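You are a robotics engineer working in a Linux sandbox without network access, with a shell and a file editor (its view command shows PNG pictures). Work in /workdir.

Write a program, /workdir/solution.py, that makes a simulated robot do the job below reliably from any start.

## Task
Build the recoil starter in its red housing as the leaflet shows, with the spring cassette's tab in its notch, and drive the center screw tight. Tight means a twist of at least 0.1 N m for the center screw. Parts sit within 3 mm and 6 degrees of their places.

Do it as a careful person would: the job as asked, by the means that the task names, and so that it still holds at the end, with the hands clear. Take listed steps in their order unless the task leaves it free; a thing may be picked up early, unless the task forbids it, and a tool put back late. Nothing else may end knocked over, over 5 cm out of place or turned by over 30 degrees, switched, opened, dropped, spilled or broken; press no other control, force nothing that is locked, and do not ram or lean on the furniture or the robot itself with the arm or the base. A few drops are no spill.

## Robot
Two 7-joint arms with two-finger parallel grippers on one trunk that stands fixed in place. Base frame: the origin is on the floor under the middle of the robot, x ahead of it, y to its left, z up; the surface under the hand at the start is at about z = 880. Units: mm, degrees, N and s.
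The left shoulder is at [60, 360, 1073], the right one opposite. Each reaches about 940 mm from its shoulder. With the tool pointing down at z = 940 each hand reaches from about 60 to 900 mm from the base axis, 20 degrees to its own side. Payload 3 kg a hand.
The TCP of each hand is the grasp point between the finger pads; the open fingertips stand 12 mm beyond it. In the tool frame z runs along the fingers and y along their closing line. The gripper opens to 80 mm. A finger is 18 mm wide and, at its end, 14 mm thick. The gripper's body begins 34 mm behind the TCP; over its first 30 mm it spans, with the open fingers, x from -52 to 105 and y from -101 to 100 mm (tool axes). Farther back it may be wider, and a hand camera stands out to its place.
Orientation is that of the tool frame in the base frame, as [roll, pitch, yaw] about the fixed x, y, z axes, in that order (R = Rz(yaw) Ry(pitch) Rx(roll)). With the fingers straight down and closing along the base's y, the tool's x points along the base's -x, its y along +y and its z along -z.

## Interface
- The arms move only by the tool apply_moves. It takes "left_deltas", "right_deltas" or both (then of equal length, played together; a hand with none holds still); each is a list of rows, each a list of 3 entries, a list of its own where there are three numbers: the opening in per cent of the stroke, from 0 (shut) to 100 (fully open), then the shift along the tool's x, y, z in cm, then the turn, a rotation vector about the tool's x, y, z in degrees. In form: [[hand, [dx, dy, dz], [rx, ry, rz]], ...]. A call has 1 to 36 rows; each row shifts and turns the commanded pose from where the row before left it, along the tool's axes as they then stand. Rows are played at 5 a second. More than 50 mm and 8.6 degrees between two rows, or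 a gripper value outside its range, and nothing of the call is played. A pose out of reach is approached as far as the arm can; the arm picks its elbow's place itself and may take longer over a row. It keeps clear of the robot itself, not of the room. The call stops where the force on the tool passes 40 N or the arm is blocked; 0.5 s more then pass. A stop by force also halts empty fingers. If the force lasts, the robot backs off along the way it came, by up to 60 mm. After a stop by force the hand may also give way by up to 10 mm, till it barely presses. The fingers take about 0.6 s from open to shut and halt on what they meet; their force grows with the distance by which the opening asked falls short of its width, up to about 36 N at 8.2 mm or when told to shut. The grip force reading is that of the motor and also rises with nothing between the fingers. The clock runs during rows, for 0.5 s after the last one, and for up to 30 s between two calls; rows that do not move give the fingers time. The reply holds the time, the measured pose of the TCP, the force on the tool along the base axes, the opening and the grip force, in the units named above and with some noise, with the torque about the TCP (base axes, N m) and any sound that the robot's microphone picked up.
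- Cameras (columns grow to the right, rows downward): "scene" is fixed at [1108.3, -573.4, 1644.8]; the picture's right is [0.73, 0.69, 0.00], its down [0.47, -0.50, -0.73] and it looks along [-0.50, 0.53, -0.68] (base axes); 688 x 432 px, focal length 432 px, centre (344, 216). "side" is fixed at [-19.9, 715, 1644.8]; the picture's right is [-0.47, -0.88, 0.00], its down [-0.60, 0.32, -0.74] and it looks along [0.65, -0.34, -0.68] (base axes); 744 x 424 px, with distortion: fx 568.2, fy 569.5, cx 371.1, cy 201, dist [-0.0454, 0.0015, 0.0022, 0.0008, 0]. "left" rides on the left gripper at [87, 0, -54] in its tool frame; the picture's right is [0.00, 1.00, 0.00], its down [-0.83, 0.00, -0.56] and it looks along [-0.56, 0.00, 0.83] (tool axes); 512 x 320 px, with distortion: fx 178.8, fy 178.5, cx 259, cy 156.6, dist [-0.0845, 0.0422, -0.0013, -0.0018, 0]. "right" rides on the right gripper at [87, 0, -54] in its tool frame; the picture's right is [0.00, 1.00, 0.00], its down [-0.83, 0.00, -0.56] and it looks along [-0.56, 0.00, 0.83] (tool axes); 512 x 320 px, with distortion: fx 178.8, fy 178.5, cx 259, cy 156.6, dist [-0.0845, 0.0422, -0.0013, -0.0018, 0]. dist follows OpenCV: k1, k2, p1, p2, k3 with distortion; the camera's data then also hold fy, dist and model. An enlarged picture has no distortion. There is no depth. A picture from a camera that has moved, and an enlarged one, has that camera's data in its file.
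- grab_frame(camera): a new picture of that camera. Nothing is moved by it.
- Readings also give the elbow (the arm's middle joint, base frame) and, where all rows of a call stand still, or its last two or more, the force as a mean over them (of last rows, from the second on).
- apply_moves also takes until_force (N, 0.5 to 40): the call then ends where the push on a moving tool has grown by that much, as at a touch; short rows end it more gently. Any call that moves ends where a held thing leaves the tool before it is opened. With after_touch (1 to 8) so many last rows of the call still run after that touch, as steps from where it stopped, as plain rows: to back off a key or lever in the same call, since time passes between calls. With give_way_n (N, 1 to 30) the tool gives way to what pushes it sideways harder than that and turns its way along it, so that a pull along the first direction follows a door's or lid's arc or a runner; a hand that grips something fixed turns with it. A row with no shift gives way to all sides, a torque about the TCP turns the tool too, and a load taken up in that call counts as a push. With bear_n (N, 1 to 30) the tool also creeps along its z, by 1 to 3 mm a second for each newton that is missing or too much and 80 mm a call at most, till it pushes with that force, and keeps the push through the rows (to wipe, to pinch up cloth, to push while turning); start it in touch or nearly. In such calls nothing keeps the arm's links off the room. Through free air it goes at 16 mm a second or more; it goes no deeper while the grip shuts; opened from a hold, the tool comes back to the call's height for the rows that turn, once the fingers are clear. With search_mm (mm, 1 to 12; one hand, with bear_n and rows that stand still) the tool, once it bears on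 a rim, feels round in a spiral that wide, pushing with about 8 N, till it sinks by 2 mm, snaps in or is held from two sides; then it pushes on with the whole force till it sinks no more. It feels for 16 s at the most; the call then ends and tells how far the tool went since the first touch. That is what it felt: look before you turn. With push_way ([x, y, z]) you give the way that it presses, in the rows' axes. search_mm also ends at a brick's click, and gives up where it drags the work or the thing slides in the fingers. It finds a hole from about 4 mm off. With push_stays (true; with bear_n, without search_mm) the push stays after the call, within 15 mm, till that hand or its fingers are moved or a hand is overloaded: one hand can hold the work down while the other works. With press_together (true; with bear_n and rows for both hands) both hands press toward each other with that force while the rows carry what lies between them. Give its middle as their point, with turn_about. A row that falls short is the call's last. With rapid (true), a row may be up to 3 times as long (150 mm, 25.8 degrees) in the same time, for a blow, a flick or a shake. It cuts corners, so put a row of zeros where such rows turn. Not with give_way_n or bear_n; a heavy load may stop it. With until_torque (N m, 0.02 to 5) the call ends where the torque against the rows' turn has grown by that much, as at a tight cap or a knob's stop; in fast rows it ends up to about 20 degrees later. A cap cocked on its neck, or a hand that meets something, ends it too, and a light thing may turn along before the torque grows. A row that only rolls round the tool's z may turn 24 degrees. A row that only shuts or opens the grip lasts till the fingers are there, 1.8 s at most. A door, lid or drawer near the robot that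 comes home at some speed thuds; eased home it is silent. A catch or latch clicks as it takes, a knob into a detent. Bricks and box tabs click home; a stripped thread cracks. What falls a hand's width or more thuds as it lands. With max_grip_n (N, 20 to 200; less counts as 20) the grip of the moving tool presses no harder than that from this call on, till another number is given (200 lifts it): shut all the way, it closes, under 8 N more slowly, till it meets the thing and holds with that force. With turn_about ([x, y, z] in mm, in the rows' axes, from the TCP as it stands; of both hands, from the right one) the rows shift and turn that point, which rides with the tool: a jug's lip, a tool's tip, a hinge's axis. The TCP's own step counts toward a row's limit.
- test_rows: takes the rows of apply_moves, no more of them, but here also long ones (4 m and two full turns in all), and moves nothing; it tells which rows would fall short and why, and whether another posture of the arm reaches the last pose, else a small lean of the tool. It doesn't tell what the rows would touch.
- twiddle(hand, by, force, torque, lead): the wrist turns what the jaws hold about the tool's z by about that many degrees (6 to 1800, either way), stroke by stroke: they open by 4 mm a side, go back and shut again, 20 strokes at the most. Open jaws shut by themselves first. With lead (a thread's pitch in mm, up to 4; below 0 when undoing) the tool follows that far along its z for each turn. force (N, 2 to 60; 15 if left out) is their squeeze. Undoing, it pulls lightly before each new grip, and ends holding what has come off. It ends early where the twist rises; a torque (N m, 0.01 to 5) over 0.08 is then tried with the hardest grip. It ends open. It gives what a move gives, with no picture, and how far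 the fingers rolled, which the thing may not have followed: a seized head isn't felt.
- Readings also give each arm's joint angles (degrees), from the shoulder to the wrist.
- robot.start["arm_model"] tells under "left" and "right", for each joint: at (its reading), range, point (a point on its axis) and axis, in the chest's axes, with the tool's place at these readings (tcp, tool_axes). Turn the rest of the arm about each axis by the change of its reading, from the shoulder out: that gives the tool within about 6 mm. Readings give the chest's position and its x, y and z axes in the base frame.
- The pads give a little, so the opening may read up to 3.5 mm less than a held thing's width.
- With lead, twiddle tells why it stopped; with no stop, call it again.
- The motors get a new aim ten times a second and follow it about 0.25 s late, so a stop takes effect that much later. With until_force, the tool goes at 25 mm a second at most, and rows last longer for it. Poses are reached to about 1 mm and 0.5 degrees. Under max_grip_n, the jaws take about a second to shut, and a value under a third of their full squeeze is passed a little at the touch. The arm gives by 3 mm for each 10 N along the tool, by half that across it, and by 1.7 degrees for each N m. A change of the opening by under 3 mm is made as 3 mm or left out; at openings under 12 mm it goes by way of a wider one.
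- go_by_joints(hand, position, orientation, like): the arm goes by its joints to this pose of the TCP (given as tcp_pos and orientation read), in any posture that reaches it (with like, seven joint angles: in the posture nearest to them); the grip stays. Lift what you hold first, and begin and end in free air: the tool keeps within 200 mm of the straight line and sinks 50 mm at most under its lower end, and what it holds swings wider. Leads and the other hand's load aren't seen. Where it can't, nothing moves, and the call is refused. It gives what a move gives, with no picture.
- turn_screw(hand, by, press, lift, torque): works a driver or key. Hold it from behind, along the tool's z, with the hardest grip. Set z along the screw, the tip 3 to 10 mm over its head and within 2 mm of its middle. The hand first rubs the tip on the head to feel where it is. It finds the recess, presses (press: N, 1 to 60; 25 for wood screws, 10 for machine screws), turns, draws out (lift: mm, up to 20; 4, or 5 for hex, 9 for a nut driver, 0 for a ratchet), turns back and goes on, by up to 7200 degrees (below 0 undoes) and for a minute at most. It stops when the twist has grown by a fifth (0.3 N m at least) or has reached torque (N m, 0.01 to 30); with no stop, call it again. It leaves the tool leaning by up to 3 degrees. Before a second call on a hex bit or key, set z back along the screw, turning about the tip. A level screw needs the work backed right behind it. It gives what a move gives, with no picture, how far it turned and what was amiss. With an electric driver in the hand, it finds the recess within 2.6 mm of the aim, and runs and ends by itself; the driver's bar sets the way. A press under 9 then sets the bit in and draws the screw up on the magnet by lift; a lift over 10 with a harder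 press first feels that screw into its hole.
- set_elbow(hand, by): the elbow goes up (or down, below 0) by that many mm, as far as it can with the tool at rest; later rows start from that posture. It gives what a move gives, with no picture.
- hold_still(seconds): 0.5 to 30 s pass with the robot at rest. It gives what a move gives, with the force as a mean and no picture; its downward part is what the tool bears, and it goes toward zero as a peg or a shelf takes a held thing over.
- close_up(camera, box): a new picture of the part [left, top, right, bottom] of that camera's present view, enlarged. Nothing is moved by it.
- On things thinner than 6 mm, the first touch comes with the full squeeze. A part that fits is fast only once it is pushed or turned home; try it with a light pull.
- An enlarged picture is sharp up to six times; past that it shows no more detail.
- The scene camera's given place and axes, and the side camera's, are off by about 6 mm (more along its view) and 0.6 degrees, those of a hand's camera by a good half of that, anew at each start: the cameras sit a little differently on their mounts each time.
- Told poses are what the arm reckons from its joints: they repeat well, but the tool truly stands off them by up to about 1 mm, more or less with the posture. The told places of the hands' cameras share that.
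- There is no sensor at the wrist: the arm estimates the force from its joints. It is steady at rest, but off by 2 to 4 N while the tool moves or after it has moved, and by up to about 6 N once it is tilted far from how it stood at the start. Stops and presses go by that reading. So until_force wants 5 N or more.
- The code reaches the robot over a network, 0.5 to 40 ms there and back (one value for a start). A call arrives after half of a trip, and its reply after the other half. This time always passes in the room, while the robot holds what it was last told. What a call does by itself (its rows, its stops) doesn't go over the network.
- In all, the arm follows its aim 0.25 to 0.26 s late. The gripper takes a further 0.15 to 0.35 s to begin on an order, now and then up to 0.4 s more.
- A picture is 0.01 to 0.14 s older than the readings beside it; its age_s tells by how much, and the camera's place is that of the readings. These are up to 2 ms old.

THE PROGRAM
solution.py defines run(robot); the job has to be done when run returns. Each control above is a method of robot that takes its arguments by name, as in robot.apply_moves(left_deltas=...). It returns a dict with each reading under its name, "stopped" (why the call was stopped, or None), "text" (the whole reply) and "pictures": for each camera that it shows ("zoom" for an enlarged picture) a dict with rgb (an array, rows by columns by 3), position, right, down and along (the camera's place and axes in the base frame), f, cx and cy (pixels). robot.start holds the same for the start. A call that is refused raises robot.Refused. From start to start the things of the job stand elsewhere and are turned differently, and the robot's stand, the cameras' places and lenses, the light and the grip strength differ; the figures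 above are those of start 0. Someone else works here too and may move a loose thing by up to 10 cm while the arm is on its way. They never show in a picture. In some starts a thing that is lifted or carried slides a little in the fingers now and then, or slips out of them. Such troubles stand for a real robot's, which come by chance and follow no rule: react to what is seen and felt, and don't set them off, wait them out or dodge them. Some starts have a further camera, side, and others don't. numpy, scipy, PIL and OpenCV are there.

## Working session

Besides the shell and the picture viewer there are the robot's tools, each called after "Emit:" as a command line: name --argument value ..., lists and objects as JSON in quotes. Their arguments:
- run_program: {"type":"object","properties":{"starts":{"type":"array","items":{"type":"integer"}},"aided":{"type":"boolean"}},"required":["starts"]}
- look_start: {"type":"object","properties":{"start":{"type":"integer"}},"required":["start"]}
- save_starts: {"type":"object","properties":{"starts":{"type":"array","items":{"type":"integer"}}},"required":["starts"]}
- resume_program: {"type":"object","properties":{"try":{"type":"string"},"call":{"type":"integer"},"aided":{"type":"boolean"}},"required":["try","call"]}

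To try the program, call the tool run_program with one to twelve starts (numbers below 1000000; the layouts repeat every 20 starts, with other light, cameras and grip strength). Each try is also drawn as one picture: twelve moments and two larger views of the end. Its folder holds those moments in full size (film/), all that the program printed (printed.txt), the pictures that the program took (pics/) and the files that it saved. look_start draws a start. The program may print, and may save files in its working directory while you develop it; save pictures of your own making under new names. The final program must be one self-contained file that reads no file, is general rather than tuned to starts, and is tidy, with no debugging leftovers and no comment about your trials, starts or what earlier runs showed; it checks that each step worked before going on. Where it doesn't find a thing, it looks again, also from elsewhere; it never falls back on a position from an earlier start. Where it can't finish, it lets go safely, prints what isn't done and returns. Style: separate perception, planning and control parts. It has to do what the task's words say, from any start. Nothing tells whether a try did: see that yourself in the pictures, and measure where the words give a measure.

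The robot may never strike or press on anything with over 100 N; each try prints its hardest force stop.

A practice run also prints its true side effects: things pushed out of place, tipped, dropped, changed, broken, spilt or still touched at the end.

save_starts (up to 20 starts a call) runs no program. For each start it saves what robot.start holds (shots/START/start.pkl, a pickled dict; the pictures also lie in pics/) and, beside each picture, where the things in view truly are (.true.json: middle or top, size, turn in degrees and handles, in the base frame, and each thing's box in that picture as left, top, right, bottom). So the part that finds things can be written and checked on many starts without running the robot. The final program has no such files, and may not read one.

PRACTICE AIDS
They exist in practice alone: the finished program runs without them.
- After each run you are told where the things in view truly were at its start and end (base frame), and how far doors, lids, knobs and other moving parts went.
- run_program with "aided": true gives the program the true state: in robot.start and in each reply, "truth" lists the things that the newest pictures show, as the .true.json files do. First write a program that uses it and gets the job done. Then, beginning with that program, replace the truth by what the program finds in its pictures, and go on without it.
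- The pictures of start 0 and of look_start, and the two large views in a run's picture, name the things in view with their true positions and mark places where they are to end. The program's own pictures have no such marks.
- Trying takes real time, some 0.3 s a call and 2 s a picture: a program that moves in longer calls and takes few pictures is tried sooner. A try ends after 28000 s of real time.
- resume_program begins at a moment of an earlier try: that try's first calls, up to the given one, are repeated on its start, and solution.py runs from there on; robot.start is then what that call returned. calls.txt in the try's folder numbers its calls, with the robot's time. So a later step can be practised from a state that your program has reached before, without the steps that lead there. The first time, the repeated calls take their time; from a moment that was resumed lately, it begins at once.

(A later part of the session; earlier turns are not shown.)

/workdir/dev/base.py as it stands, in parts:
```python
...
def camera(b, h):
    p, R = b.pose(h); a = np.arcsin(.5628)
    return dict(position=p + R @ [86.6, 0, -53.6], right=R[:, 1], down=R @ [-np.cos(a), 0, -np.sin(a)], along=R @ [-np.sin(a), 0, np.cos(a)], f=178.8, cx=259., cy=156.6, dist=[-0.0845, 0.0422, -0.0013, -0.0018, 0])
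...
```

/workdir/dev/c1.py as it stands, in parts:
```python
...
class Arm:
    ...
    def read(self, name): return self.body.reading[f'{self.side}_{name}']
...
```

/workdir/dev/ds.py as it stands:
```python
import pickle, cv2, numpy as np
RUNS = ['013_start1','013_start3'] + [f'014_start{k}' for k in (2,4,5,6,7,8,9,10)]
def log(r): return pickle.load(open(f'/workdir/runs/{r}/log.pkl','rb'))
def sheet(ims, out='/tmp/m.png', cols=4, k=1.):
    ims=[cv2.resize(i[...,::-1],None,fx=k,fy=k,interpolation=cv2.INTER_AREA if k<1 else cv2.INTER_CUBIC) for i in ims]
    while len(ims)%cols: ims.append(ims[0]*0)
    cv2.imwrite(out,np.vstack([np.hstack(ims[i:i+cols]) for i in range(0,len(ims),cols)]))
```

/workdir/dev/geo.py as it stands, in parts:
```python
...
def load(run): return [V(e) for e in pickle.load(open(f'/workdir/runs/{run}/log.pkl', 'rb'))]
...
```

View /tmp/m.png

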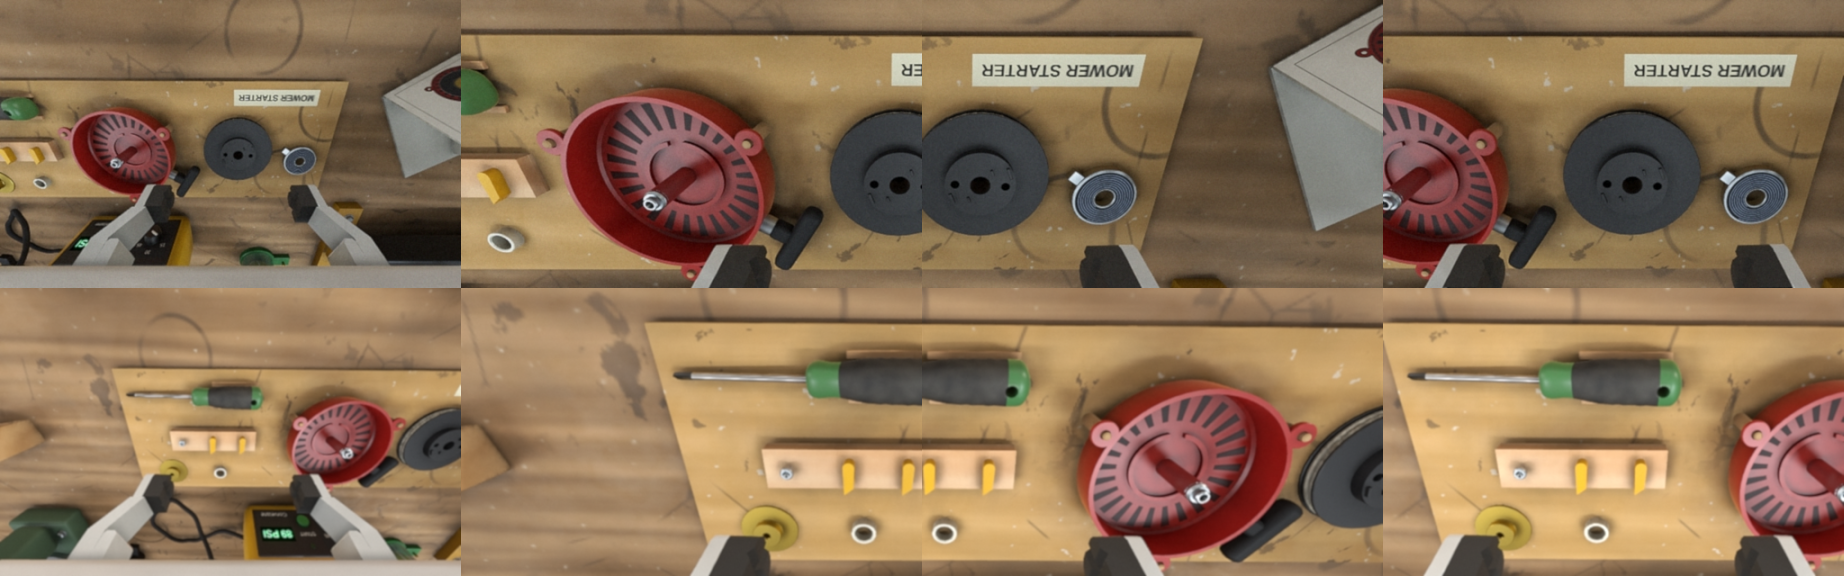

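View /tmp/m2.png

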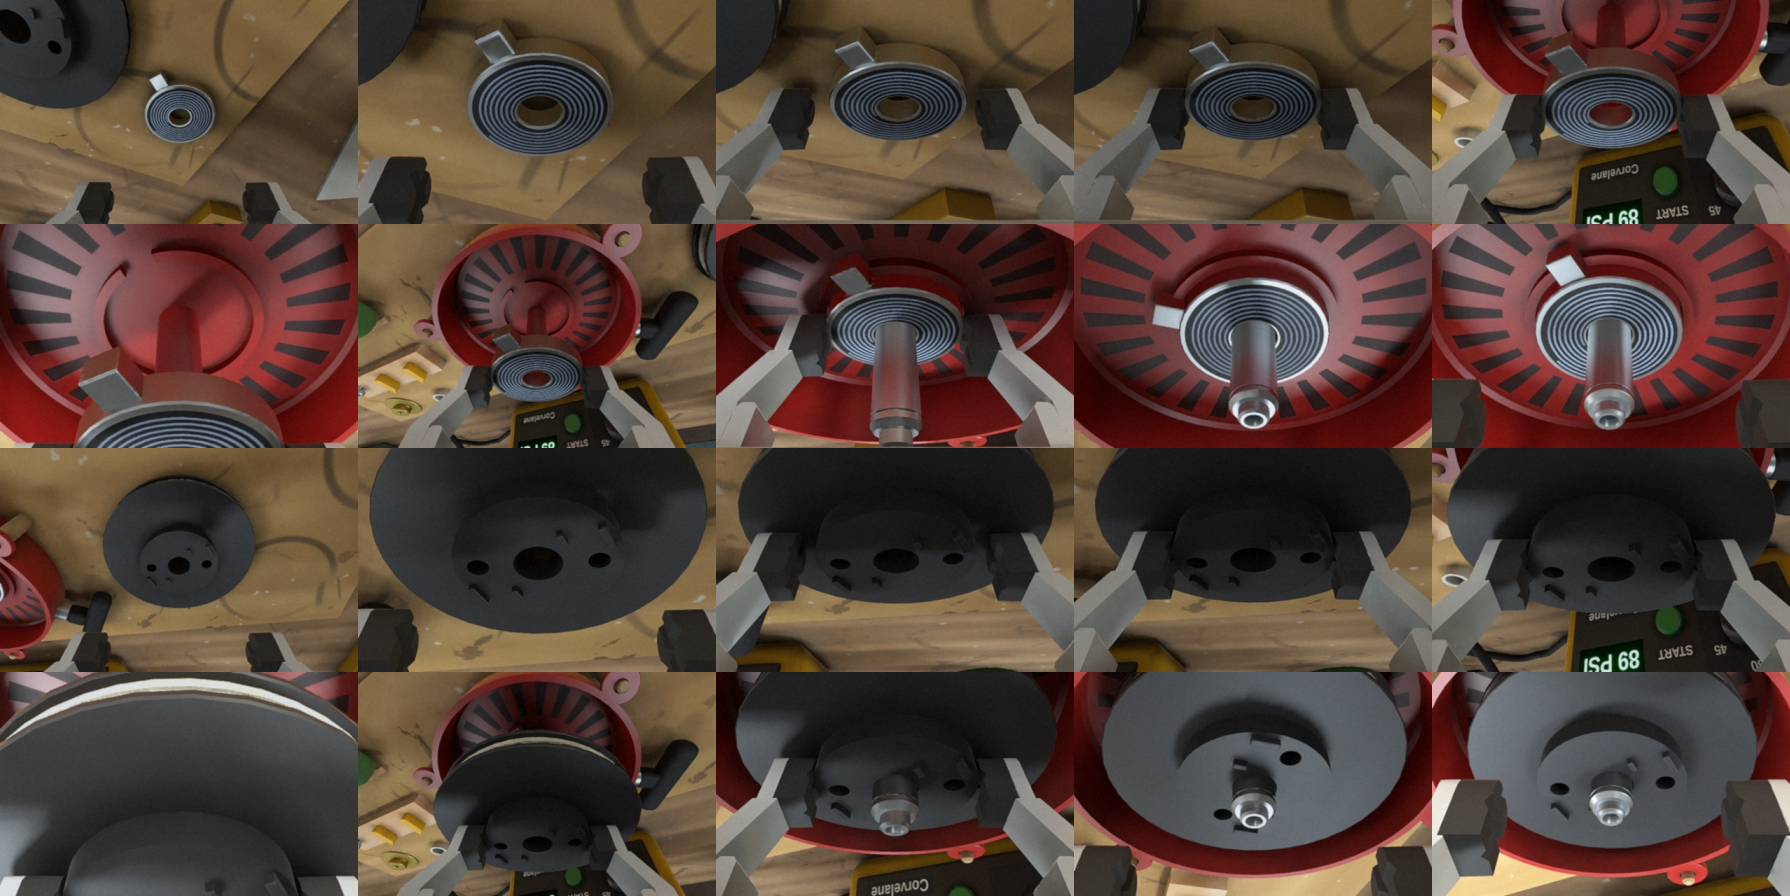

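```bash
cd /workdir; python3 - <<'E'
import sys; sys.path.insert(0,'dev')
from ds import *
L=log('014_start9')
sheet([L[i]['pic']['rgb'] for i in (52,53,56,57,59,60, 62,63,66,67,69,70, 73,76,77,79,80,81, 82,83,86,87,89,90, 92,93,96,97,99,100, 101,102,103,104,107,108)],'/tmp/m.png',6,.62)
E
```

```text
(no output)
```

View /tmp/m.png

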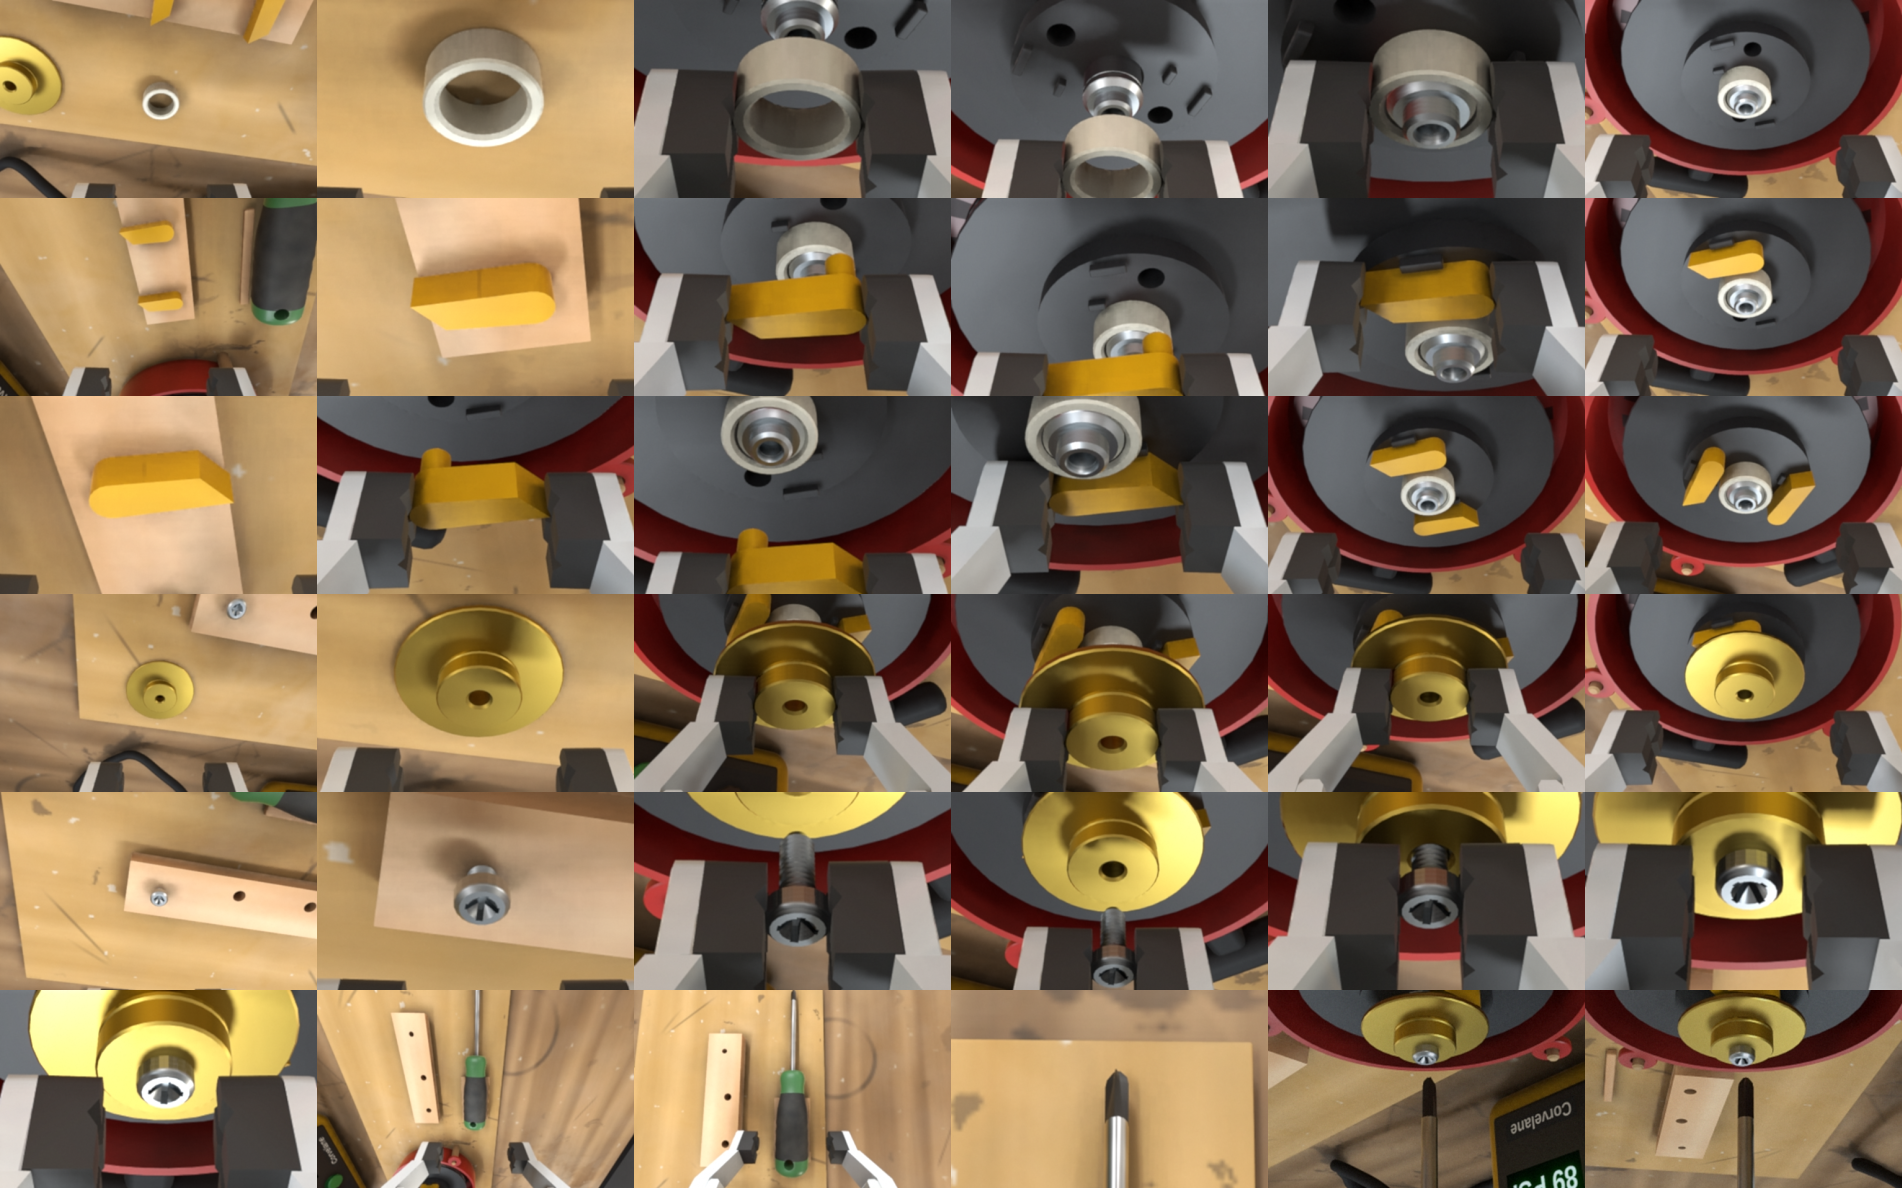

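```bash
cd /workdir; cat > dev/src/a_geometry.py <<'E'
"""Builds the recoil starter in its housing and drives the center screw tight.

The file has five parts: geometry, the models of the parts and of the hand,
perception, planning and control.  Units are mm, degrees, N and N m; a pose is
a 4 x 4 matrix, in the base frame unless its name says otherwise.
"""
import itertools
from dataclasses import dataclass, field

import cv2
import numpy as np
from scipy.spatial.transform import Rotation

# ---------------------------------------------------------------------------
# Geometry
# ---------------------------------------------------------------------------

X, Y, UP = np.eye(3)
inverse = np.linalg.inv


def length(vectors):
    return np.linalg.norm(vectors, axis=-1)


def unit(vectors):
    return vectors / (length(vectors)[..., None] + 1e-12)


def wrapped(angle, middle=0.0):
    """The same angle, within half a turn of the middle."""
    return (angle - middle + 180) % 360 - 180 + middle


def heading(angle):
    """The level unit vector, or vectors, at this azimuth."""
    angle = np.radians(angle)
    return np.stack([np.cos(angle), np.sin(angle), 0 * angle], -1)


def azimuth(vector):
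    return np.degrees(np.arctan2(vector[..., 1], vector[..., 0]))


def angle_between(a, b):
    return np.degrees(np.arccos(np.clip(np.sum(unit(a) * unit(b), -1), -1, 1)))


def pose(position=(0, 0, 0), turn=(0, 0, 0)):
    """The pose, or poses, with this position and rotation vector."""
    position, turn = np.broadcast_arrays(np.asarray(position, float), np.asarray(turn, float))
    result = np.tile(np.eye(4), position.shape[:-1] + (1, 1))
    result[..., :3, :3] = Rotation.from_rotvec(np.radians(turn)).as_matrix()
    result[..., :3, 3] = position
    return result


def spun(angle):
    """A turn, or turns, about z."""
    return pose(turn=np.multiply.outer(angle, UP))


def origin(frame):
    return frame[..., :3, 3]


def axis(frame):
    return frame[..., :3, 2]


def turn_of(frame):
    return Rotation.from_matrix(frame[..., :3, :3]).as_rotvec(degrees=True)


def tilt_of(frame):
    return angle_between(axis(frame), UP)


def placed(frame, points):
    """Points given in a frame, in the frame's parent."""
    return np.asarray(points) @ np.swapaxes(frame[..., :3, :3], -1, -2) + origin(frame)[..., None, :]


def point_in(frame, point):
    return frame[..., :3, :3] @ np.asarray(point, float) + origin(frame)


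def shifted(frame, shift):
    return pose(shift) @ frame


def moved_to(frame, position):
    return shifted(frame, np.asarray(position, float) - origin(frame))


def turned(frame, turn, pivot):
    """The frame after a turn, given in its parent's axes, about the pivot."""
    return pose(pivot, turn) @ shifted(frame, -np.asarray(pivot, float))


def swing(start, end):
    """The shortest rotation vector that takes one direction to another."""
    return unit(np.cross(start, end)) * angle_between(start, end)[..., None]


def levelled(frame, pivot=(0, 0, 0)):
    """The frame set upright about one of its own points."""
    return turned(frame, swing(axis(frame), UP), point_in(frame, pivot))


def difference(a, b):
    """The distance and the angle between two poses."""
    return length(origin(a) - origin(b)), length(turn_of(inverse(a) @ b))


def pointing_down(position, yaw=0.0, lean=0.0):
    """A tool pose; at yaw 0 the camera is on the -x side, and a lean lowers the camera."""
    return pose(position, yaw * UP) @ pose(turn=(180 - lean) * Y)


class Solid:
    """An outline in the xy plane, drawn out along z from low to high."""

    def __init__(self, low, high, centre, reach):
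        self.low, self.high, self.centre, self.reach = low, high, np.asarray(centre, float), reach

    def inset(self, xy):
        """How far inside the outline the points lie."""
        raise NotImplementedError

    def depth(self, points):
        """How far inside the solid the points lie; below 0 outside."""
        z = points[..., 2]
        return np.minimum(self.inset(points[..., :2]), np.minimum(z - self.low, self.high - z))

    def hides(self, points, eye):
        """Which of the points the solid hides from the eye."""
        rays = eye - points
        climb = np.where(np.abs(rays[:, 2]) < 1e-6, 1e-6, rays[:, 2])
        slab = np.sort(([self.low, self.high] - points[:, 2:]) / climb[:, None], axis=1)
        run = length(rays[:, :2]) + 1e-6
        nearest = np.sum((self.centre - points[:, :2]) * rays[:, :2], axis=1) / run ** 2
        enter = np.maximum(np.maximum(slab[:, 0], nearest - self.reach / run), 0)
        leave = np.minimum(np.minimum(slab[:, 1], nearest + self.reach / run), 1)
        shares = np.linspace(enter, leave, 20, axis=1)[..., None]
        return (enter < leave) & (self.depth(points[:, None] + shares * rays[:, None]).max(1) > 0.1)


class Round(Solid):
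    """A cylinder, or with a bore a tube."""

    def __init__(self, radius, low, high, bore=0.0, centre=(0, 0)):
        super().__init__(low, high, centre, radius)
        self.radius, self.bore = radius, bore

    def inset(self, xy):
        away = length(xy - self.centre)
        return np.minimum(self.radius - away, away - self.bore) if self.bore else self.radius - away


class Prism(Solid):
    """A convex prism with its corners in order, either way round."""

    def __init__(self, corners, low, high):
        self.corners = np.array(corners, float)
        centre = self.corners.mean(0)
        super().__init__(low, high, centre, length(self.corners - centre).max())
        sides = np.roll(self.corners, -1, 0) - self.corners
        self.normals = unit(sides[:, ::-1] * [1, -1])
        self.normals *= np.sign(np.sum((self.corners - centre) * self.normals, 1))[:, None]

    def inset(self, xy):
        return np.min(np.sum(self.corners * self.normals, 1) - xy @ self.normals.T, -1)


def box(x, y, z):
    """A prism from its spans along the three axes."""
    return Prism([(x[0], y[0]), (x[1], y[0]), (x[1], y[1]), (x[0], y[1])], *z)


def circle(radius, z, count, faces=(1, 1), centre=(0, 0), arc=(0, 360)):
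    """Edge samples on a circle.

    A sample is its point, its tangent and the normals of the two faces that
    meet there.  The faces are given as: outward (1), inward (-1) or no wall
    (0), and upward (1) or downward (-1).
    """
    outward = heading(arc[0] + (np.arange(count) + 0.5) / count * (arc[1] - arc[0]))
    points = outward * radius + [*centre, z]
    return np.stack([points, np.cross(UP, outward), faces[0] * outward, faces[1] * UP + 0 * outward], 1)


def line(start, end, count, first=UP, second=UP):
    """Edge samples on a straight edge between faces with these normals."""
    start, end = np.array(start, float), np.array(end, float)
    points = start + (np.arange(count)[:, None] + 1) / (count + 1) * (end - start)
    return np.stack(np.broadcast_arrays(points, unit(end - start), first, second), 1)


def outline(prism, z, side, spacing, sides=None):
    """Edge samples round a prism's upper (1) or lower (-1) face."""
    ends = np.roll(prism.corners, -1, 0)
    return np.vstack([line([*prism.corners[k], z], [*ends[k], z],
                           max(1, round(length(ends[k] - prism.corners[k]) / spacing)),
                           [*prism.normals[k], 0], side * UP)
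                      for k in sides or range(len(ends))])


def upright(prism, corner, count):
    """Edge samples along one corner of a prism."""
    xy = prism.corners[corner]
    return line([*xy, prism.low], [*xy, prism.high], count,
                [*prism.normals[corner - 1], 0], [*prism.normals[corner], 0])


class Shape:
    """A rigid thing: its solids, its sharp edges and the cylinders whose flanks show."""

    def __init__(self, solids, edges=(), flanks=()):
        self.solids, self.flanks = solids, flanks
        self.edges = np.vstack([np.zeros((0, 4, 3)), *edges])
        lows = np.min([[*(s.centre - s.reach), s.low] for s in solids], 0)
        highs = np.max([[*(s.centre + s.reach), s.high] for s in solids], 0)
        cloud = np.random.default_rng(0).uniform(lows, highs, (4000, 3))
        self.core = cloud[self.depth(cloud) > 0.5][:150]
        self.middle = self.core.mean(0)
        self.radius = length(self.core - self.middle).max() + 1

    def depth(self, points):
        return np.max([solid.depth(points) for solid in self.solids], 0)

    def hides(self, points, eye):
        return np.any([solid.hides(points, eye) for solid in self.solids], 0)

    def contours(self, eyes, stride=1):
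        """For each eye: points and tangents of all contours, and which of them face it."""
        edges = self.edges[::stride]
        points, tangents = (np.broadcast_to(edges[:, k], (len(eyes), len(edges), 3)) for k in (0, 1))
        facing = np.maximum(*(eyes @ edges[:, k].T - np.sum(edges[:, 0] * edges[:, k], 1) for k in (2, 3))) > 1
        pieces = [(points, tangents, facing)]
        for solid, count in self.flanks:
            away = eyes[:, :2] - solid.centre
            spread = np.degrees(np.arccos(np.minimum(solid.radius / length(away), 1)))
            heights = np.linspace(solid.low, solid.high, max(1, count // stride) + 2)[1:-1, None] * UP
            for sign in (-1, 1):
                flank = (heading(azimuth(away) + sign * spread) * solid.radius + [*solid.centre, 0])[:, None] + heights
                pieces.append((flank, UP + 0 * flank, (spread[:, None] + 0 * flank[..., 0]) > 60))
        return tuple(np.concatenate(piece, 1) for piece in zip(*pieces))
E
python3 - <<'E'
import sys; sys.path.insert(0,'/workdir/dev')
import os; os.chdir('/workdir')
import pickle,numpy as np
s=pickle.load(open('shots/3/start.pkl','rb'))
print(s.keys()); 
for k,p in s['pictures'].items(): print(k,{a:(b if a!='rgb' else b.shape) for a,b in p.items()})
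print(s['arm_model'])
import glob
for f in sorted(glob.glob('runs/*/printed.txt')):
    t=open(f).read()
    if 'fall short' in t or 'falls short' in t or 'reach' in t: print(f,[l[:400] for l in t.split('\n') if 'short' in l or 'reach' in l][:4])
E
```

```text
dict_keys(['stopped', 'text', 'time_s', 'left_tcp_pos', 'left_orientation', 'left_force', 'left_moment', 'left_opening', 'left_finger_force', 'left_joint angles', 'left_elbow', 'right_tcp_pos', 'right_orientation', 'right_force', 'right_moment', 'right_opening', 'right_finger_force', 'right_joint angles', 'right_elbow', 'chest position', 'chest axes', 'pictures', 'arm_model'])
scene {'position': array([1155.5, -446.5, 1781.1]), 'right': array([0.5915, 0.8063, 0.    ]), 'down': array([ 0.6155, -0.4516, -0.6459]), 'along': array([-0.5208,  0.3821, -0.7634]), 'f': 447.8, 'cx': 344.0, 'cy': 216.0, 'age_s': 0.109, 'rgb': (432, 688, 3)}
right {'position': array([ 393.9, -246.5, 1247.2]), 'right': array([-1.5e-03,  1.0e+00, -2.0e-04]), 'down': array([0.8277, 0.0015, 0.5612]), 'along': array([ 5.612e-01,  7.000e-04, -8.277e-01]), 'f': 178.8, 'cx': 259.0, 'cy': 156.6, 'fy': 178.5, 'dist': array([-0.0845,  0.0422, -0.0013, -0.0018,  0.    ]), 'model': 'radial', 'age_s': 0.125, 'rgb': (320, 512, 3)}
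left {'position': array([ 540.7,  188.9, 1259. ]), 'right': array([3.e-04, 1.e+00, 2.e-04]), 'down': array([ 8.271e-01, -4.000e-04,  5.621e-01]), 'along': array([ 5.621e-01,  1.000e-04, -8.271e-01]), 'f': 178.8, 'cx': 259.0, 'cy': 156.6, 'fy': 178.5, 'dist': array([-0.0845,  0.0422, -0.0013, -0.0018,  0.    ]), 'model': 'radial', 'age_s': 0.126, 'rgb': (320, 512, 3)}
side {'position': array([-231.3,  637.3, 2018.7]), 'right': array([-0.4579, -0.889 ,  0.    ]), 'down': array([-0.6472,  0.3333, -0.6856]), 'along': array([ 0.6095, -0.3139, -0.728 ]), 'f': 568.2, 'cx': 371.1, 'cy': 201.0, 'fy': 569.5, 'dist': array([-0.0454,  0.0015,  0.0022,  0.0008,  0.    ]), 'model': 'radial', 'age_s': 0.133, 'rgb': (424, 744, 3)}
{'left': {'at': [11.64, 5.82, 5.49, 91.5, -0.55, 82.69, 17.19], 'range': [[-164.0, 164.0], [-99.0, 99.0], [-164.0, 164.0], [6.0, 174.0], [-164.0, 164.0], [-33.0, 179.0], [-209.0, 119.0]], 'point': [[60.0, 360.0, 0.0], [60.0, 360.0, 0.0], [91.4, 353.5, 314.4], [169.8, 329.3, 306.0], [544.0, 214.6, 339.1], [544.0, 214.6, 339.1], [628.1, 188.6, 232.1]], 'axis': [[0.0, 0.0, -1.0], [0.2017, 0.9794, 0.0], [-0.0994, 0.0205, -0.9948], [0.294, 0.9558, -0.0097], [-0.9477, 0.2928, 0.1271], [0.2952, 0.9554, -0.0001], [-0.0001, 0.0002, 1.0]], 'slides': [False, False, False, False, False, False, False], 'tcp': [628.1, 188.6, 132.1], 'tool_axes': [[-1.0, -0.0003, -0.0001], [-0.0003, 1.0, -0.0002], [0.0001, -0.0002, -1.0]]}, 'right': {'at': [5.55, -22.64, 7.93, 123.89, 3.07, 78.64, 12.15], 'range': [[-164.0, 164.0], [-99.0, 99.0], [-164.0, 164.0], [6.0, 174.0], [-164.0, 164.0], [-33.0, 179.0], [-209.0, 119.0]], 'point': [[60.0, -360.0, 0.0], [60.0, -360.0, 0.0], [-61.1, -371.8, 291.7], [12.9, -353.1, 323.1], [395.7, -265.4, 327.8], [395.7, -265.4, 327.8], [481.6, -246.7, 220.7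]], 'axis': [[0.0, 0.0, 1.0], [-0.0968, 0.9953, 0.0], [-0.3831, -0.0373, 0.923], [-0.2226, 0.9735, -0.0531], [0.9578, 0.2082, -0.1981], [-0.2125, 0.9772, -0.0006], [-0.001, -0.0008, -1.0]], 'slides': [False, False, False, False, False, False, False], 'tcp': [481.5, -246.8, 120.7], 'tool_axes': [[-1.0, -0.002, 0.001], [-0.002, 1.0, -0.0008], [-0.001, -0.0008, -1.0]]}}
runs/003_start0/printed.txt ['left hand would fall short: row 1 (row 1: the arm is stretched; short by 9.0 mm and 0.0 degrees; no clear posture reaches the last pose from here; it does with the tool turned by [10.0, -28.0, 0.0] degrees about the base axes)', 'every row is in reach', 'every row is in reach']
runs/012_start0/printed.txt ["right hand out of reach, approached as far as the arm can: row 2 (row 2: the arm would meet the robot's body; short by 0.0 mm and 1.0 degrees)"]
runs/014_start10/printed.txt ["   ! 95.2 ['right hand out of reach, approached as far as the arm can: row 3 (row 3: th']", "   ! 95.9 ['right hand out of reach, approached as far as the arm can: row 1 (row 1: th']", "   ! 96.6 ['right hand out of reach, approached as far as the arm can: row 1 (row 1: th']", "   ! 97.3 ['right hand out of reach, approached as far as the arm can: row 1 (row 1: th']"]
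runs/014_start2/printed.txt ["   ! 381.4 ['left hand out of reach, approached as far as the arm can: row 4 (row 4: the']"]
runs/014_start4/printed.txt ["   ! 356.4 ['left hand out of reach, approached as far as the arm can: row 4 (row 4: the']"]
runs/014_start5/printed.txt ["   ! 277.1 ['left hand out of reach, approached as far as the arm can: row 4 (row 4: the']"]
runs/014_start6/printed.txt ["   ! 96.4 ['right hand out of reach, approached as far as the arm can: row 3 (row 3: th']", "   ! 97.1 ['right hand out of reach, approached as far as the arm can: row 1 (row 1: th']", "   ! 97.8 ['right hand out of reach, approached as far as the arm can: row 1 (row 1: th']", "   ! 98.6 ['right hand out of reach, approached as far as the arm can: row 1 (row 1: th']"]
runs/014_start7/printed.txt ["   ! 378.9 ['left hand out of reach, approached as far as the arm can: row 4 (row 4: the']"]
runs/014_start8/printed.txt ["   ! 374.9 ['left hand out of reach, approached as far as the arm can: row 4 (row 4: the']"]
runs/014_start9/printed.txt ["   ! 377.2 ['left hand out of reach, approached as far as the arm can: row 4 (row 4: the']"]
```

```bash
cd /workdir; cat > dev/src/c_vision.py <<'E'


# ---------------------------------------------------------------------------
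# Perception: pictures in, poses out
# ---------------------------------------------------------------------------

def camera_pose(picture):
    """A picture's told camera pose: x to the right, y down, z along the view."""
    axes = np.column_stack([picture['right'], picture['down'], picture['along']])
    return pose(picture['position'], Rotation.from_matrix(axes).as_rotvec(degrees=True))


class View:
    """An undistorted picture, where it was taken from, and what stood in the way."""

    def __init__(self, picture, camera, white=None, blinds=()):
        self.rgb = picture['rgb'].astype(np.float32)
        self.focal, self.centre = picture['f'], np.array([picture['cx'], picture['cy']])
        self.size = np.array(self.rgb.shape[1::-1])
        self.camera, self.white, self.blinds = camera, white, list(blinds)
        self.tone = cv2.GaussianBlur(np.log(self.rgb + 25), (0, 0), 0.8)
        self.maps = {}

    @property
    def eye(self):
        return origin(self.camera)

    def pixels(self, points):
        local = (points - self.eye) @ self.camera[:3, :3]
        return self.centre + self.focal * local[..., :2] / np.maximum(local[..., 2:], 1)

    def rays(self, pixels):
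        flat = (np.asarray(pixels, float) - self.centre) / self.focal
        return np.concatenate([flat, 1 + 0 * flat[..., :1]], -1) @ self.camera[:3, :3].T

    def on_level(self, pixels, height):
        """The points at this height that the pixels show."""
        rays = self.rays(pixels)
        return self.eye + rays * ((height - self.eye[2]) / np.minimum(rays[..., 2], -0.05))[..., None]

    def scale(self, point):
        """Pixels per mm at a point."""
        return self.focal / max((point - self.eye) @ axis(self.camera), 20)

    def within(self, pixels, border=2):
        return np.all((pixels > border) & (pixels < self.size - border), -1)

    def lookup(self, image, pixels):
        cells = np.clip(pixels, 0, self.size - 1).astype(int)
        return image[cells[..., 1], cells[..., 0]]

    def unblocked(self, points, others=()):
        """Which points neither the fingers nor these other things hide."""
        free = np.ones(len(points), bool)
        for shape, frame in [*self.blinds, *others]:
            back = inverse(frame)
            free &= ~shape.hides(placed(back, points), point_in(back, self.eye))
        return free

    def open_map(self):
        """The pixels that the fingers leave free."""
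        if 'open' not in self.maps:
            image = np.ones(self.rgb.shape[:2], np.uint8)
            for shape, frame in self.blinds:
                for solid in shape.solids:
                    corners = [[*xy, z] for xy in solid.corners for z in (solid.low, solid.high)]
                    cv2.fillConvexPoly(image, cv2.convexHull(self.pixels(placed(frame, corners)).astype(np.int32)), 0)
            self.maps['open'] = cv2.erode(image, np.ones((5, 5), np.uint8)) > 0
        return self.maps['open']

    def edge_map(self, blur):
        """Per pixel, how sure an edge is there, as a vector at twice the angle of its normal."""
        blur = 2 ** round(np.log2(max(blur, 1)))
        if blur not in self.maps:
            tone = cv2.GaussianBlur(self.tone, (0, 0), blur / 2) if blur > 1 else self.tone
            du, dv = (cv2.Sobel(tone, cv2.CV_32F, *order) * (blur + 1) / 8 for order in ((1, 0), (0, 1)))
            double = np.dstack([np.sum(du * du - dv * dv, 2), np.sum(2 * du * dv, 2)])
            strength = np.sqrt(length(double))[..., None]
            sure = unit(double) * strength / (strength + 0.09)
            self.maps[blur] = cv2.GaussianBlur(sure, (0, 0), blur / 3)
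        return self.maps[blur]

    def colour_map(self, colour):
        """Per pixel, whether it may belong to a thing of this colour."""
        if colour not in self.maps:
            red, green, blue = np.moveaxis(np.log((cv2.GaussianBlur(self.rgb, (0, 0), 1) + 8) / self.white), 2, 0)
            self.maps[colour] = (colour(red - green, green - blue, green) & self.open_map()).astype(np.float32)
        return self.maps[colour]

    def nearest_edges(self, pixels, normals, reach):
        """Along each normal, the offset to the likeliest edge, and that edge's weight."""
        steps = np.arange(-reach - 1, reach + 1.01, 0.5)
        across = pixels[:, None] + steps[:, None] * normals[:, None] - 0.5
        along = normals[:, None, ::-1] * [1, -1]
        profile = np.mean([cv2.remap(self.tone, (across + k * along).astype(np.float32), None, cv2.INTER_LINEAR,
                                     borderMode=cv2.BORDER_REPLICATE) for k in (-1.5, 0, 1.5)], 0)
        slope = length(profile[:, 2:] - profile[:, :-2])
        before, here, after = slope[:, :-2], slope[:, 1:-1], slope[:, 2:]
        steps = steps[2:-2]
        merit = np.sqrt(here) * ((here >= after) & (here > before)) * np.exp(-(steps / reach) ** 2)
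        best = merit.argmax(1)
        before, here, after = (values[np.arange(len(best)), best] for values in (before, here, after))
        offsets = steps[best] + np.clip((before - after) / np.minimum(before - 2 * here + after, -1e-9), -1, 1) / 4
        return offsets, (merit.max(1) > 0.1) * np.minimum(1, here / 0.06)


def likeness(shape, frames, view, blur, colour=None, stride=1):
    """How well the shape, at each of many poses, lies on a view's edges and colours: 0 to 1."""
    eyes = np.einsum('nij,ni->nj', frames[:, :3, :3], view.eye - origin(frames))
    points, tangents, facing = shape.contours(eyes, stride)
    pixels = view.pixels(placed(frames, points))
    du, dv = np.moveaxis(unit(view.pixels(placed(frames, points + 0.1 * tangents)) - pixels), -1, 0)
    edge = view.lookup(view.edge_map(blur * view.scale(origin(frames).mean(0))), pixels)
    agreement = np.maximum(edge[..., 0] * (dv * dv - du * du) - edge[..., 1] * 2 * du * dv, -0.1)
    shown = view.within(pixels) & view.lookup(view.open_map(), pixels)
    score = np.sum(facing * np.where(shown, agreement, 0.15), 1) / np.maximum(facing.sum(1), 1)
    if colour:
        pixels = view.pixels(placed(frames, shape.core[:30]))
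        shown = view.within(pixels) & view.lookup(view.open_map(), pixels)
        score *= 0.2 + 0.8 * np.where(shown, view.lookup(view.colour_map(colour), pixels), 0.6).mean(1)
    return score


def climb(shape, frames, views, spread, colour=None, rounds=5, crowd=400):
    """Random search from these poses for the likest one.

    The spread gives the first steps: shifts along and turns about the base axes.
    Returns the pose and its likeness.
    """
    random = np.random.default_rng(1)
    spread = np.array(spread, float)
    for step in np.geomspace(1, 0.15, rounds):
        parents = frames[random.integers(len(frames), size=crowd)]
        change = random.normal(size=(crowd, 6)) * spread * step
        middles = point_in(parents, shape.middle)
        frames = np.vstack([frames, pose(middles + change[:, :3], change[:, 3:]) @ shifted(parents, -middles)])
        blur = max(spread[0] * step * 0.8, 0.35)
        scores = np.mean([likeness(shape, frames, view, blur, colour, 2) for view in views], 0)
        frames = frames[np.argsort(-scores)[:crowd // 20]]
    return frames[0], scores.max()


@dataclass
class Fit:
    """A fitted pose, and the share of the expected contours that were found on it."""
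    pose: np.ndarray
    support: float


def visible_contours(shape, frame, view, others):
    eye = point_in(inverse(frame), view.eye)
    points, tangents, facing = (piece[0] for piece in shape.contours(eye[None]))
    points, tangents = points[facing], tangents[facing] @ frame[:3, :3].T
    world = placed(frame, points)
    keep = view.within(view.pixels(world), 4) & ~shape.hides(points, eye) & view.unblocked(world, others)
    return points[keep], unit(view.pixels(world + 0.1 * tangents) - view.pixels(world))[keep, ::-1] * [1, -1]


def fit(sights, frame, slack, others=(), reaches=(2.0, 1.0, 0.6, 0.4), pivot=(0, 0, 0), expected=None):
    """Draws a pose onto the edges in some views.

    The sights are pairs of shape and view.  The slack is how far the pose may
    be from the expected one, along and about the shape's own axes at the pivot.
    """
    anchor = inverse((frame if expected is None else expected) @ pose(pivot))
    slack = np.maximum(slack, 1e-3)
    misses, weights = np.zeros(0), np.zeros(0)
    for reach in reaches:
        targets = []
        for shape, view in sights:
            points, normals = visible_contours(shape, frame, view, others)
            if len(points):
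                pixels = view.pixels(placed(frame, points))
                span = max(2, round(reach * view.scale(point_in(frame, shape.middle))))
                offsets, weight = view.nearest_edges(pixels, normals, span)
                targets.append((view, points, normals, np.sum(pixels * normals, 1) + offsets, weight, span))
        for _ in range(4 if targets else 0):
            slopes, misses, weights, robust = [], [], [], []
            for view, points, normals, target, weight, span in targets:
                world = placed(frame, points)
                pixels = view.pixels(world)
                pull = np.column_stack([normals * view.focal, -np.sum(normals * (pixels - view.centre), 1)])
                pull = pull @ view.camera[:3, :3].T @ frame[:3, :3] / ((world - view.eye) @ axis(view.camera))[:, None]
                slopes.append(np.hstack([pull, np.radians(np.cross(points - pivot, pull))]))
                misses.append(target - np.sum(pixels * normals, 1))
                weights.append(weight)
                robust.append(weight / (1 + (misses[-1] / max(0.6, span / 4)) ** 2))
            slopes, misses, weights, robust = map(np.concatenate, (slopes, misses, weights, robust))
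            away = anchor @ frame @ pose(pivot)
            away = np.r_[origin(away), turn_of(away)]
            trust = robust / 2
            step = np.linalg.solve(slopes.T * trust @ slopes + np.diag(slack ** -2.0),
                                   slopes.T @ (trust * misses) - away / slack ** 2)
            frame = frame @ pose(step[:3] + pivot, step[3:]) @ pose(-np.asarray(pivot))
    return Fit(frame, np.sum(weights * (np.abs(misses) < 1.2)) / max(len(misses), 25))
E
cat > dev/src/b_models.py <<'E'


# ---------------------------------------------------------------------------
# Models of the hand and of the parts
# ---------------------------------------------------------------------------

FINGER_AXES = pose(turn=np.full(3, 120 / np.sqrt(3)))  # the fingers are drawn out along the tool's x


def finger_shape(opening):
    """Both fingers at an opening; the frame is the tool's, turned by FINGER_AXES."""
    solids, edges = [], []
    for side in (-1, 1):
        def at(x, out, z):
            return side * (opening / 2 + out), z, x

        def slab(corners, half):
            return Prism([at(0, *corner)[:2] for corner in corners], -half, half)

        solids += [slab([(0, -5.6), (0, 10.5), (14.1, 10.5), (14.1, -5.6)], 8.65),
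                   slab([(8, -5.6), (15, -5.6), (36, -34), (20, -34)], 8.65)]
        for start, end, count in (((8.74, 9.33, -5.6), (8.74, 9.33, 8.5), 12),
                                  ((8.74, 14.17, -5.6), (8.74, 14.17, 8.5), 8),
                                  ((8.74, 1.5, 10.0), (8.74, 13, 10.0), 10),
                                  ((8.74, 1, -5.6), (8.74, 7.5, -5.6), 5),
                                  ((8.74, 8.03, -5.8), (-8.74, 8.03, -5.8), 10),
                                  ((-8.74, 0.5, -5.6), (-8.74, 7, -5.6), 6)):
            edges.append(line(at(*start), at(*end), count))
    return Shape(solids, edges)
E
cat > dev/lib.py <<'E'
import sys, os, pickle, glob
os.chdir('/workdir'); sys.path.insert(0,'/workdir/dev')
for _f in sorted(glob.glob('dev/src/[a-z]_*.py')): exec(compile(open(_f).read(),_f,'exec'))
from ds import RUNS, log, sheet
np.set_printoptions(suppress=True, linewidth=190, precision=2)
_a=np.degrees(np.arcsin(.5628)); _r=np.radians(_a)
MOUNT=np.eye(4); MOUNT[:3,3]=[86.6,0,-53.6]; MOUNT[:3,:3]=np.array([[0,1,0],[-np.cos(_r),0,-np.sin(_r)],[-np.sin(_r),0,np.cos(_r)]]).T
def draw(view, items, others=(), k=1., gain=1.):
    im=cv2.resize(np.clip(view.rgb*gain,0,255).astype(np.uint8),None,fx=k,fy=k,interpolation=cv2.INTER_CUBIC)
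    for shape,frame in items:
        p,_=visible_contours(shape,frame,view,others)
        for u in view.pixels(placed(frame,p)): cv2.circle(im,tuple(int(a) for a in np.clip((u*k-.5)*16,-1e5,1e5)),14,(0,255,0),-1,cv2.LINE_AA,4)
    return im
def vec(T): return np.r_[origin(T),turn_of(T)]
E
cat > /tmp/t.py <<'E'
exec(open('/workdir/dev/lib.py').read())
print(FINGER_AXES)
ims=[]
for r in RUNS[:6]:
    L=log(r)
    for h in ('left','right'):
        E=[e for e in L if e['tag']=='finger' and e['hand']==h]
        S=[(finger_shape(e['last'][h+'_opening']),View(e['pic'],MOUNT)) for e in E]
        g=np.arange(-8,8.1,.8); F=pose(np.array(list(itertools.product(g,g,g))))@FINGER_AXES
        sc=sum(likeness(s,F,v,.8,None,2) for s,v in S)/3; T=F[sc.argmax()]
        piv=point_in(inverse(T),origin(MOUNT))
        f=fit(S,T,[5,5,5,.35,.35,.35],pivot=piv,reaches=(1,.6,.4,.3,.3))
        print(r,h,sc.max().round(2),origin(T),vec(inverse(MOUNT)@FINGER_AXES@inverse(f.pose)@MOUNT),round(f.support,2))
        if h=='left' and len(ims)<12: ims+=[draw(v,[(s,f.pose)]) for s,v in S]
sheet(ims,'/tmp/m.png',3,1)
E
time python3 /tmp/t.py
```

```text
[[-0.  0.  1.  0.]
 [ 1. -0.  0.  0.]
 [ 0.  1. -0.  0.]
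 [ 0.  0.  0.  1.]]
013_start1 left 0.6 [ 1.6 -4.  -2.4] [ 3.39  0.65  3.23  0.32  0.22 -0.15] 0.77
013_start1 right 0.6 [-4.   1.6 -1.6] [-1.55 -2.9  -0.72  0.62  0.02  0.23] 0.74
013_start3 left 0.61 [ 2.4 -4.  -0.8] [ 3.41  1.58  2.01 -0.07  0.21 -0.28] 0.74
013_start3 right 0.6 [-2.4  3.2  4. ] [-3.11  0.72 -4.97  0.16  0.19  0.07] 0.79
014_start2 left 0.58 [-2.4 -2.4  4. ] [ 2.1   0.88 -4.4   0.18 -0.12 -0.05] 0.74
014_start2 right 0.6 [-1.6 -0.8  7.2] [ 0.69  3.4  -6.7   0.27  0.12 -0.1 ] 0.73
014_start4 left 0.6 [ 3.2 -0.  -2.4] [ 0.27  1.88  4.09  0.18 -0.07 -0.04] 0.8
014_start4 right 0.6 [4.  0.8 1.6] [-1.4   4.26  0.23  0.17  0.32 -0.01] 0.77
014_start5 left 0.62 [-4.  -1.6  3.2] [ 1.63 -1.7  -5.23 -0.02  0.09  0.07] 0.69
014_start5 right 0.6 [-0.   1.6 -2.4] [-1.22 -0.88  1.49  0.23  0.05  0.2 ] 0.75
014_start6 left 0.6 [-1.6 -3.2 -0.8] [ 3.68 -1.87  0.27 -0.06 -0.37 -0.03] 0.75
014_start6 right 0.59 [ 1.6 -1.6  1.6] [ 1.24  2.48 -0.85  0.18  0.38  0.02] 0.78
real	0m3.828s
user	0m6.679s
sys	0m0.485s
```

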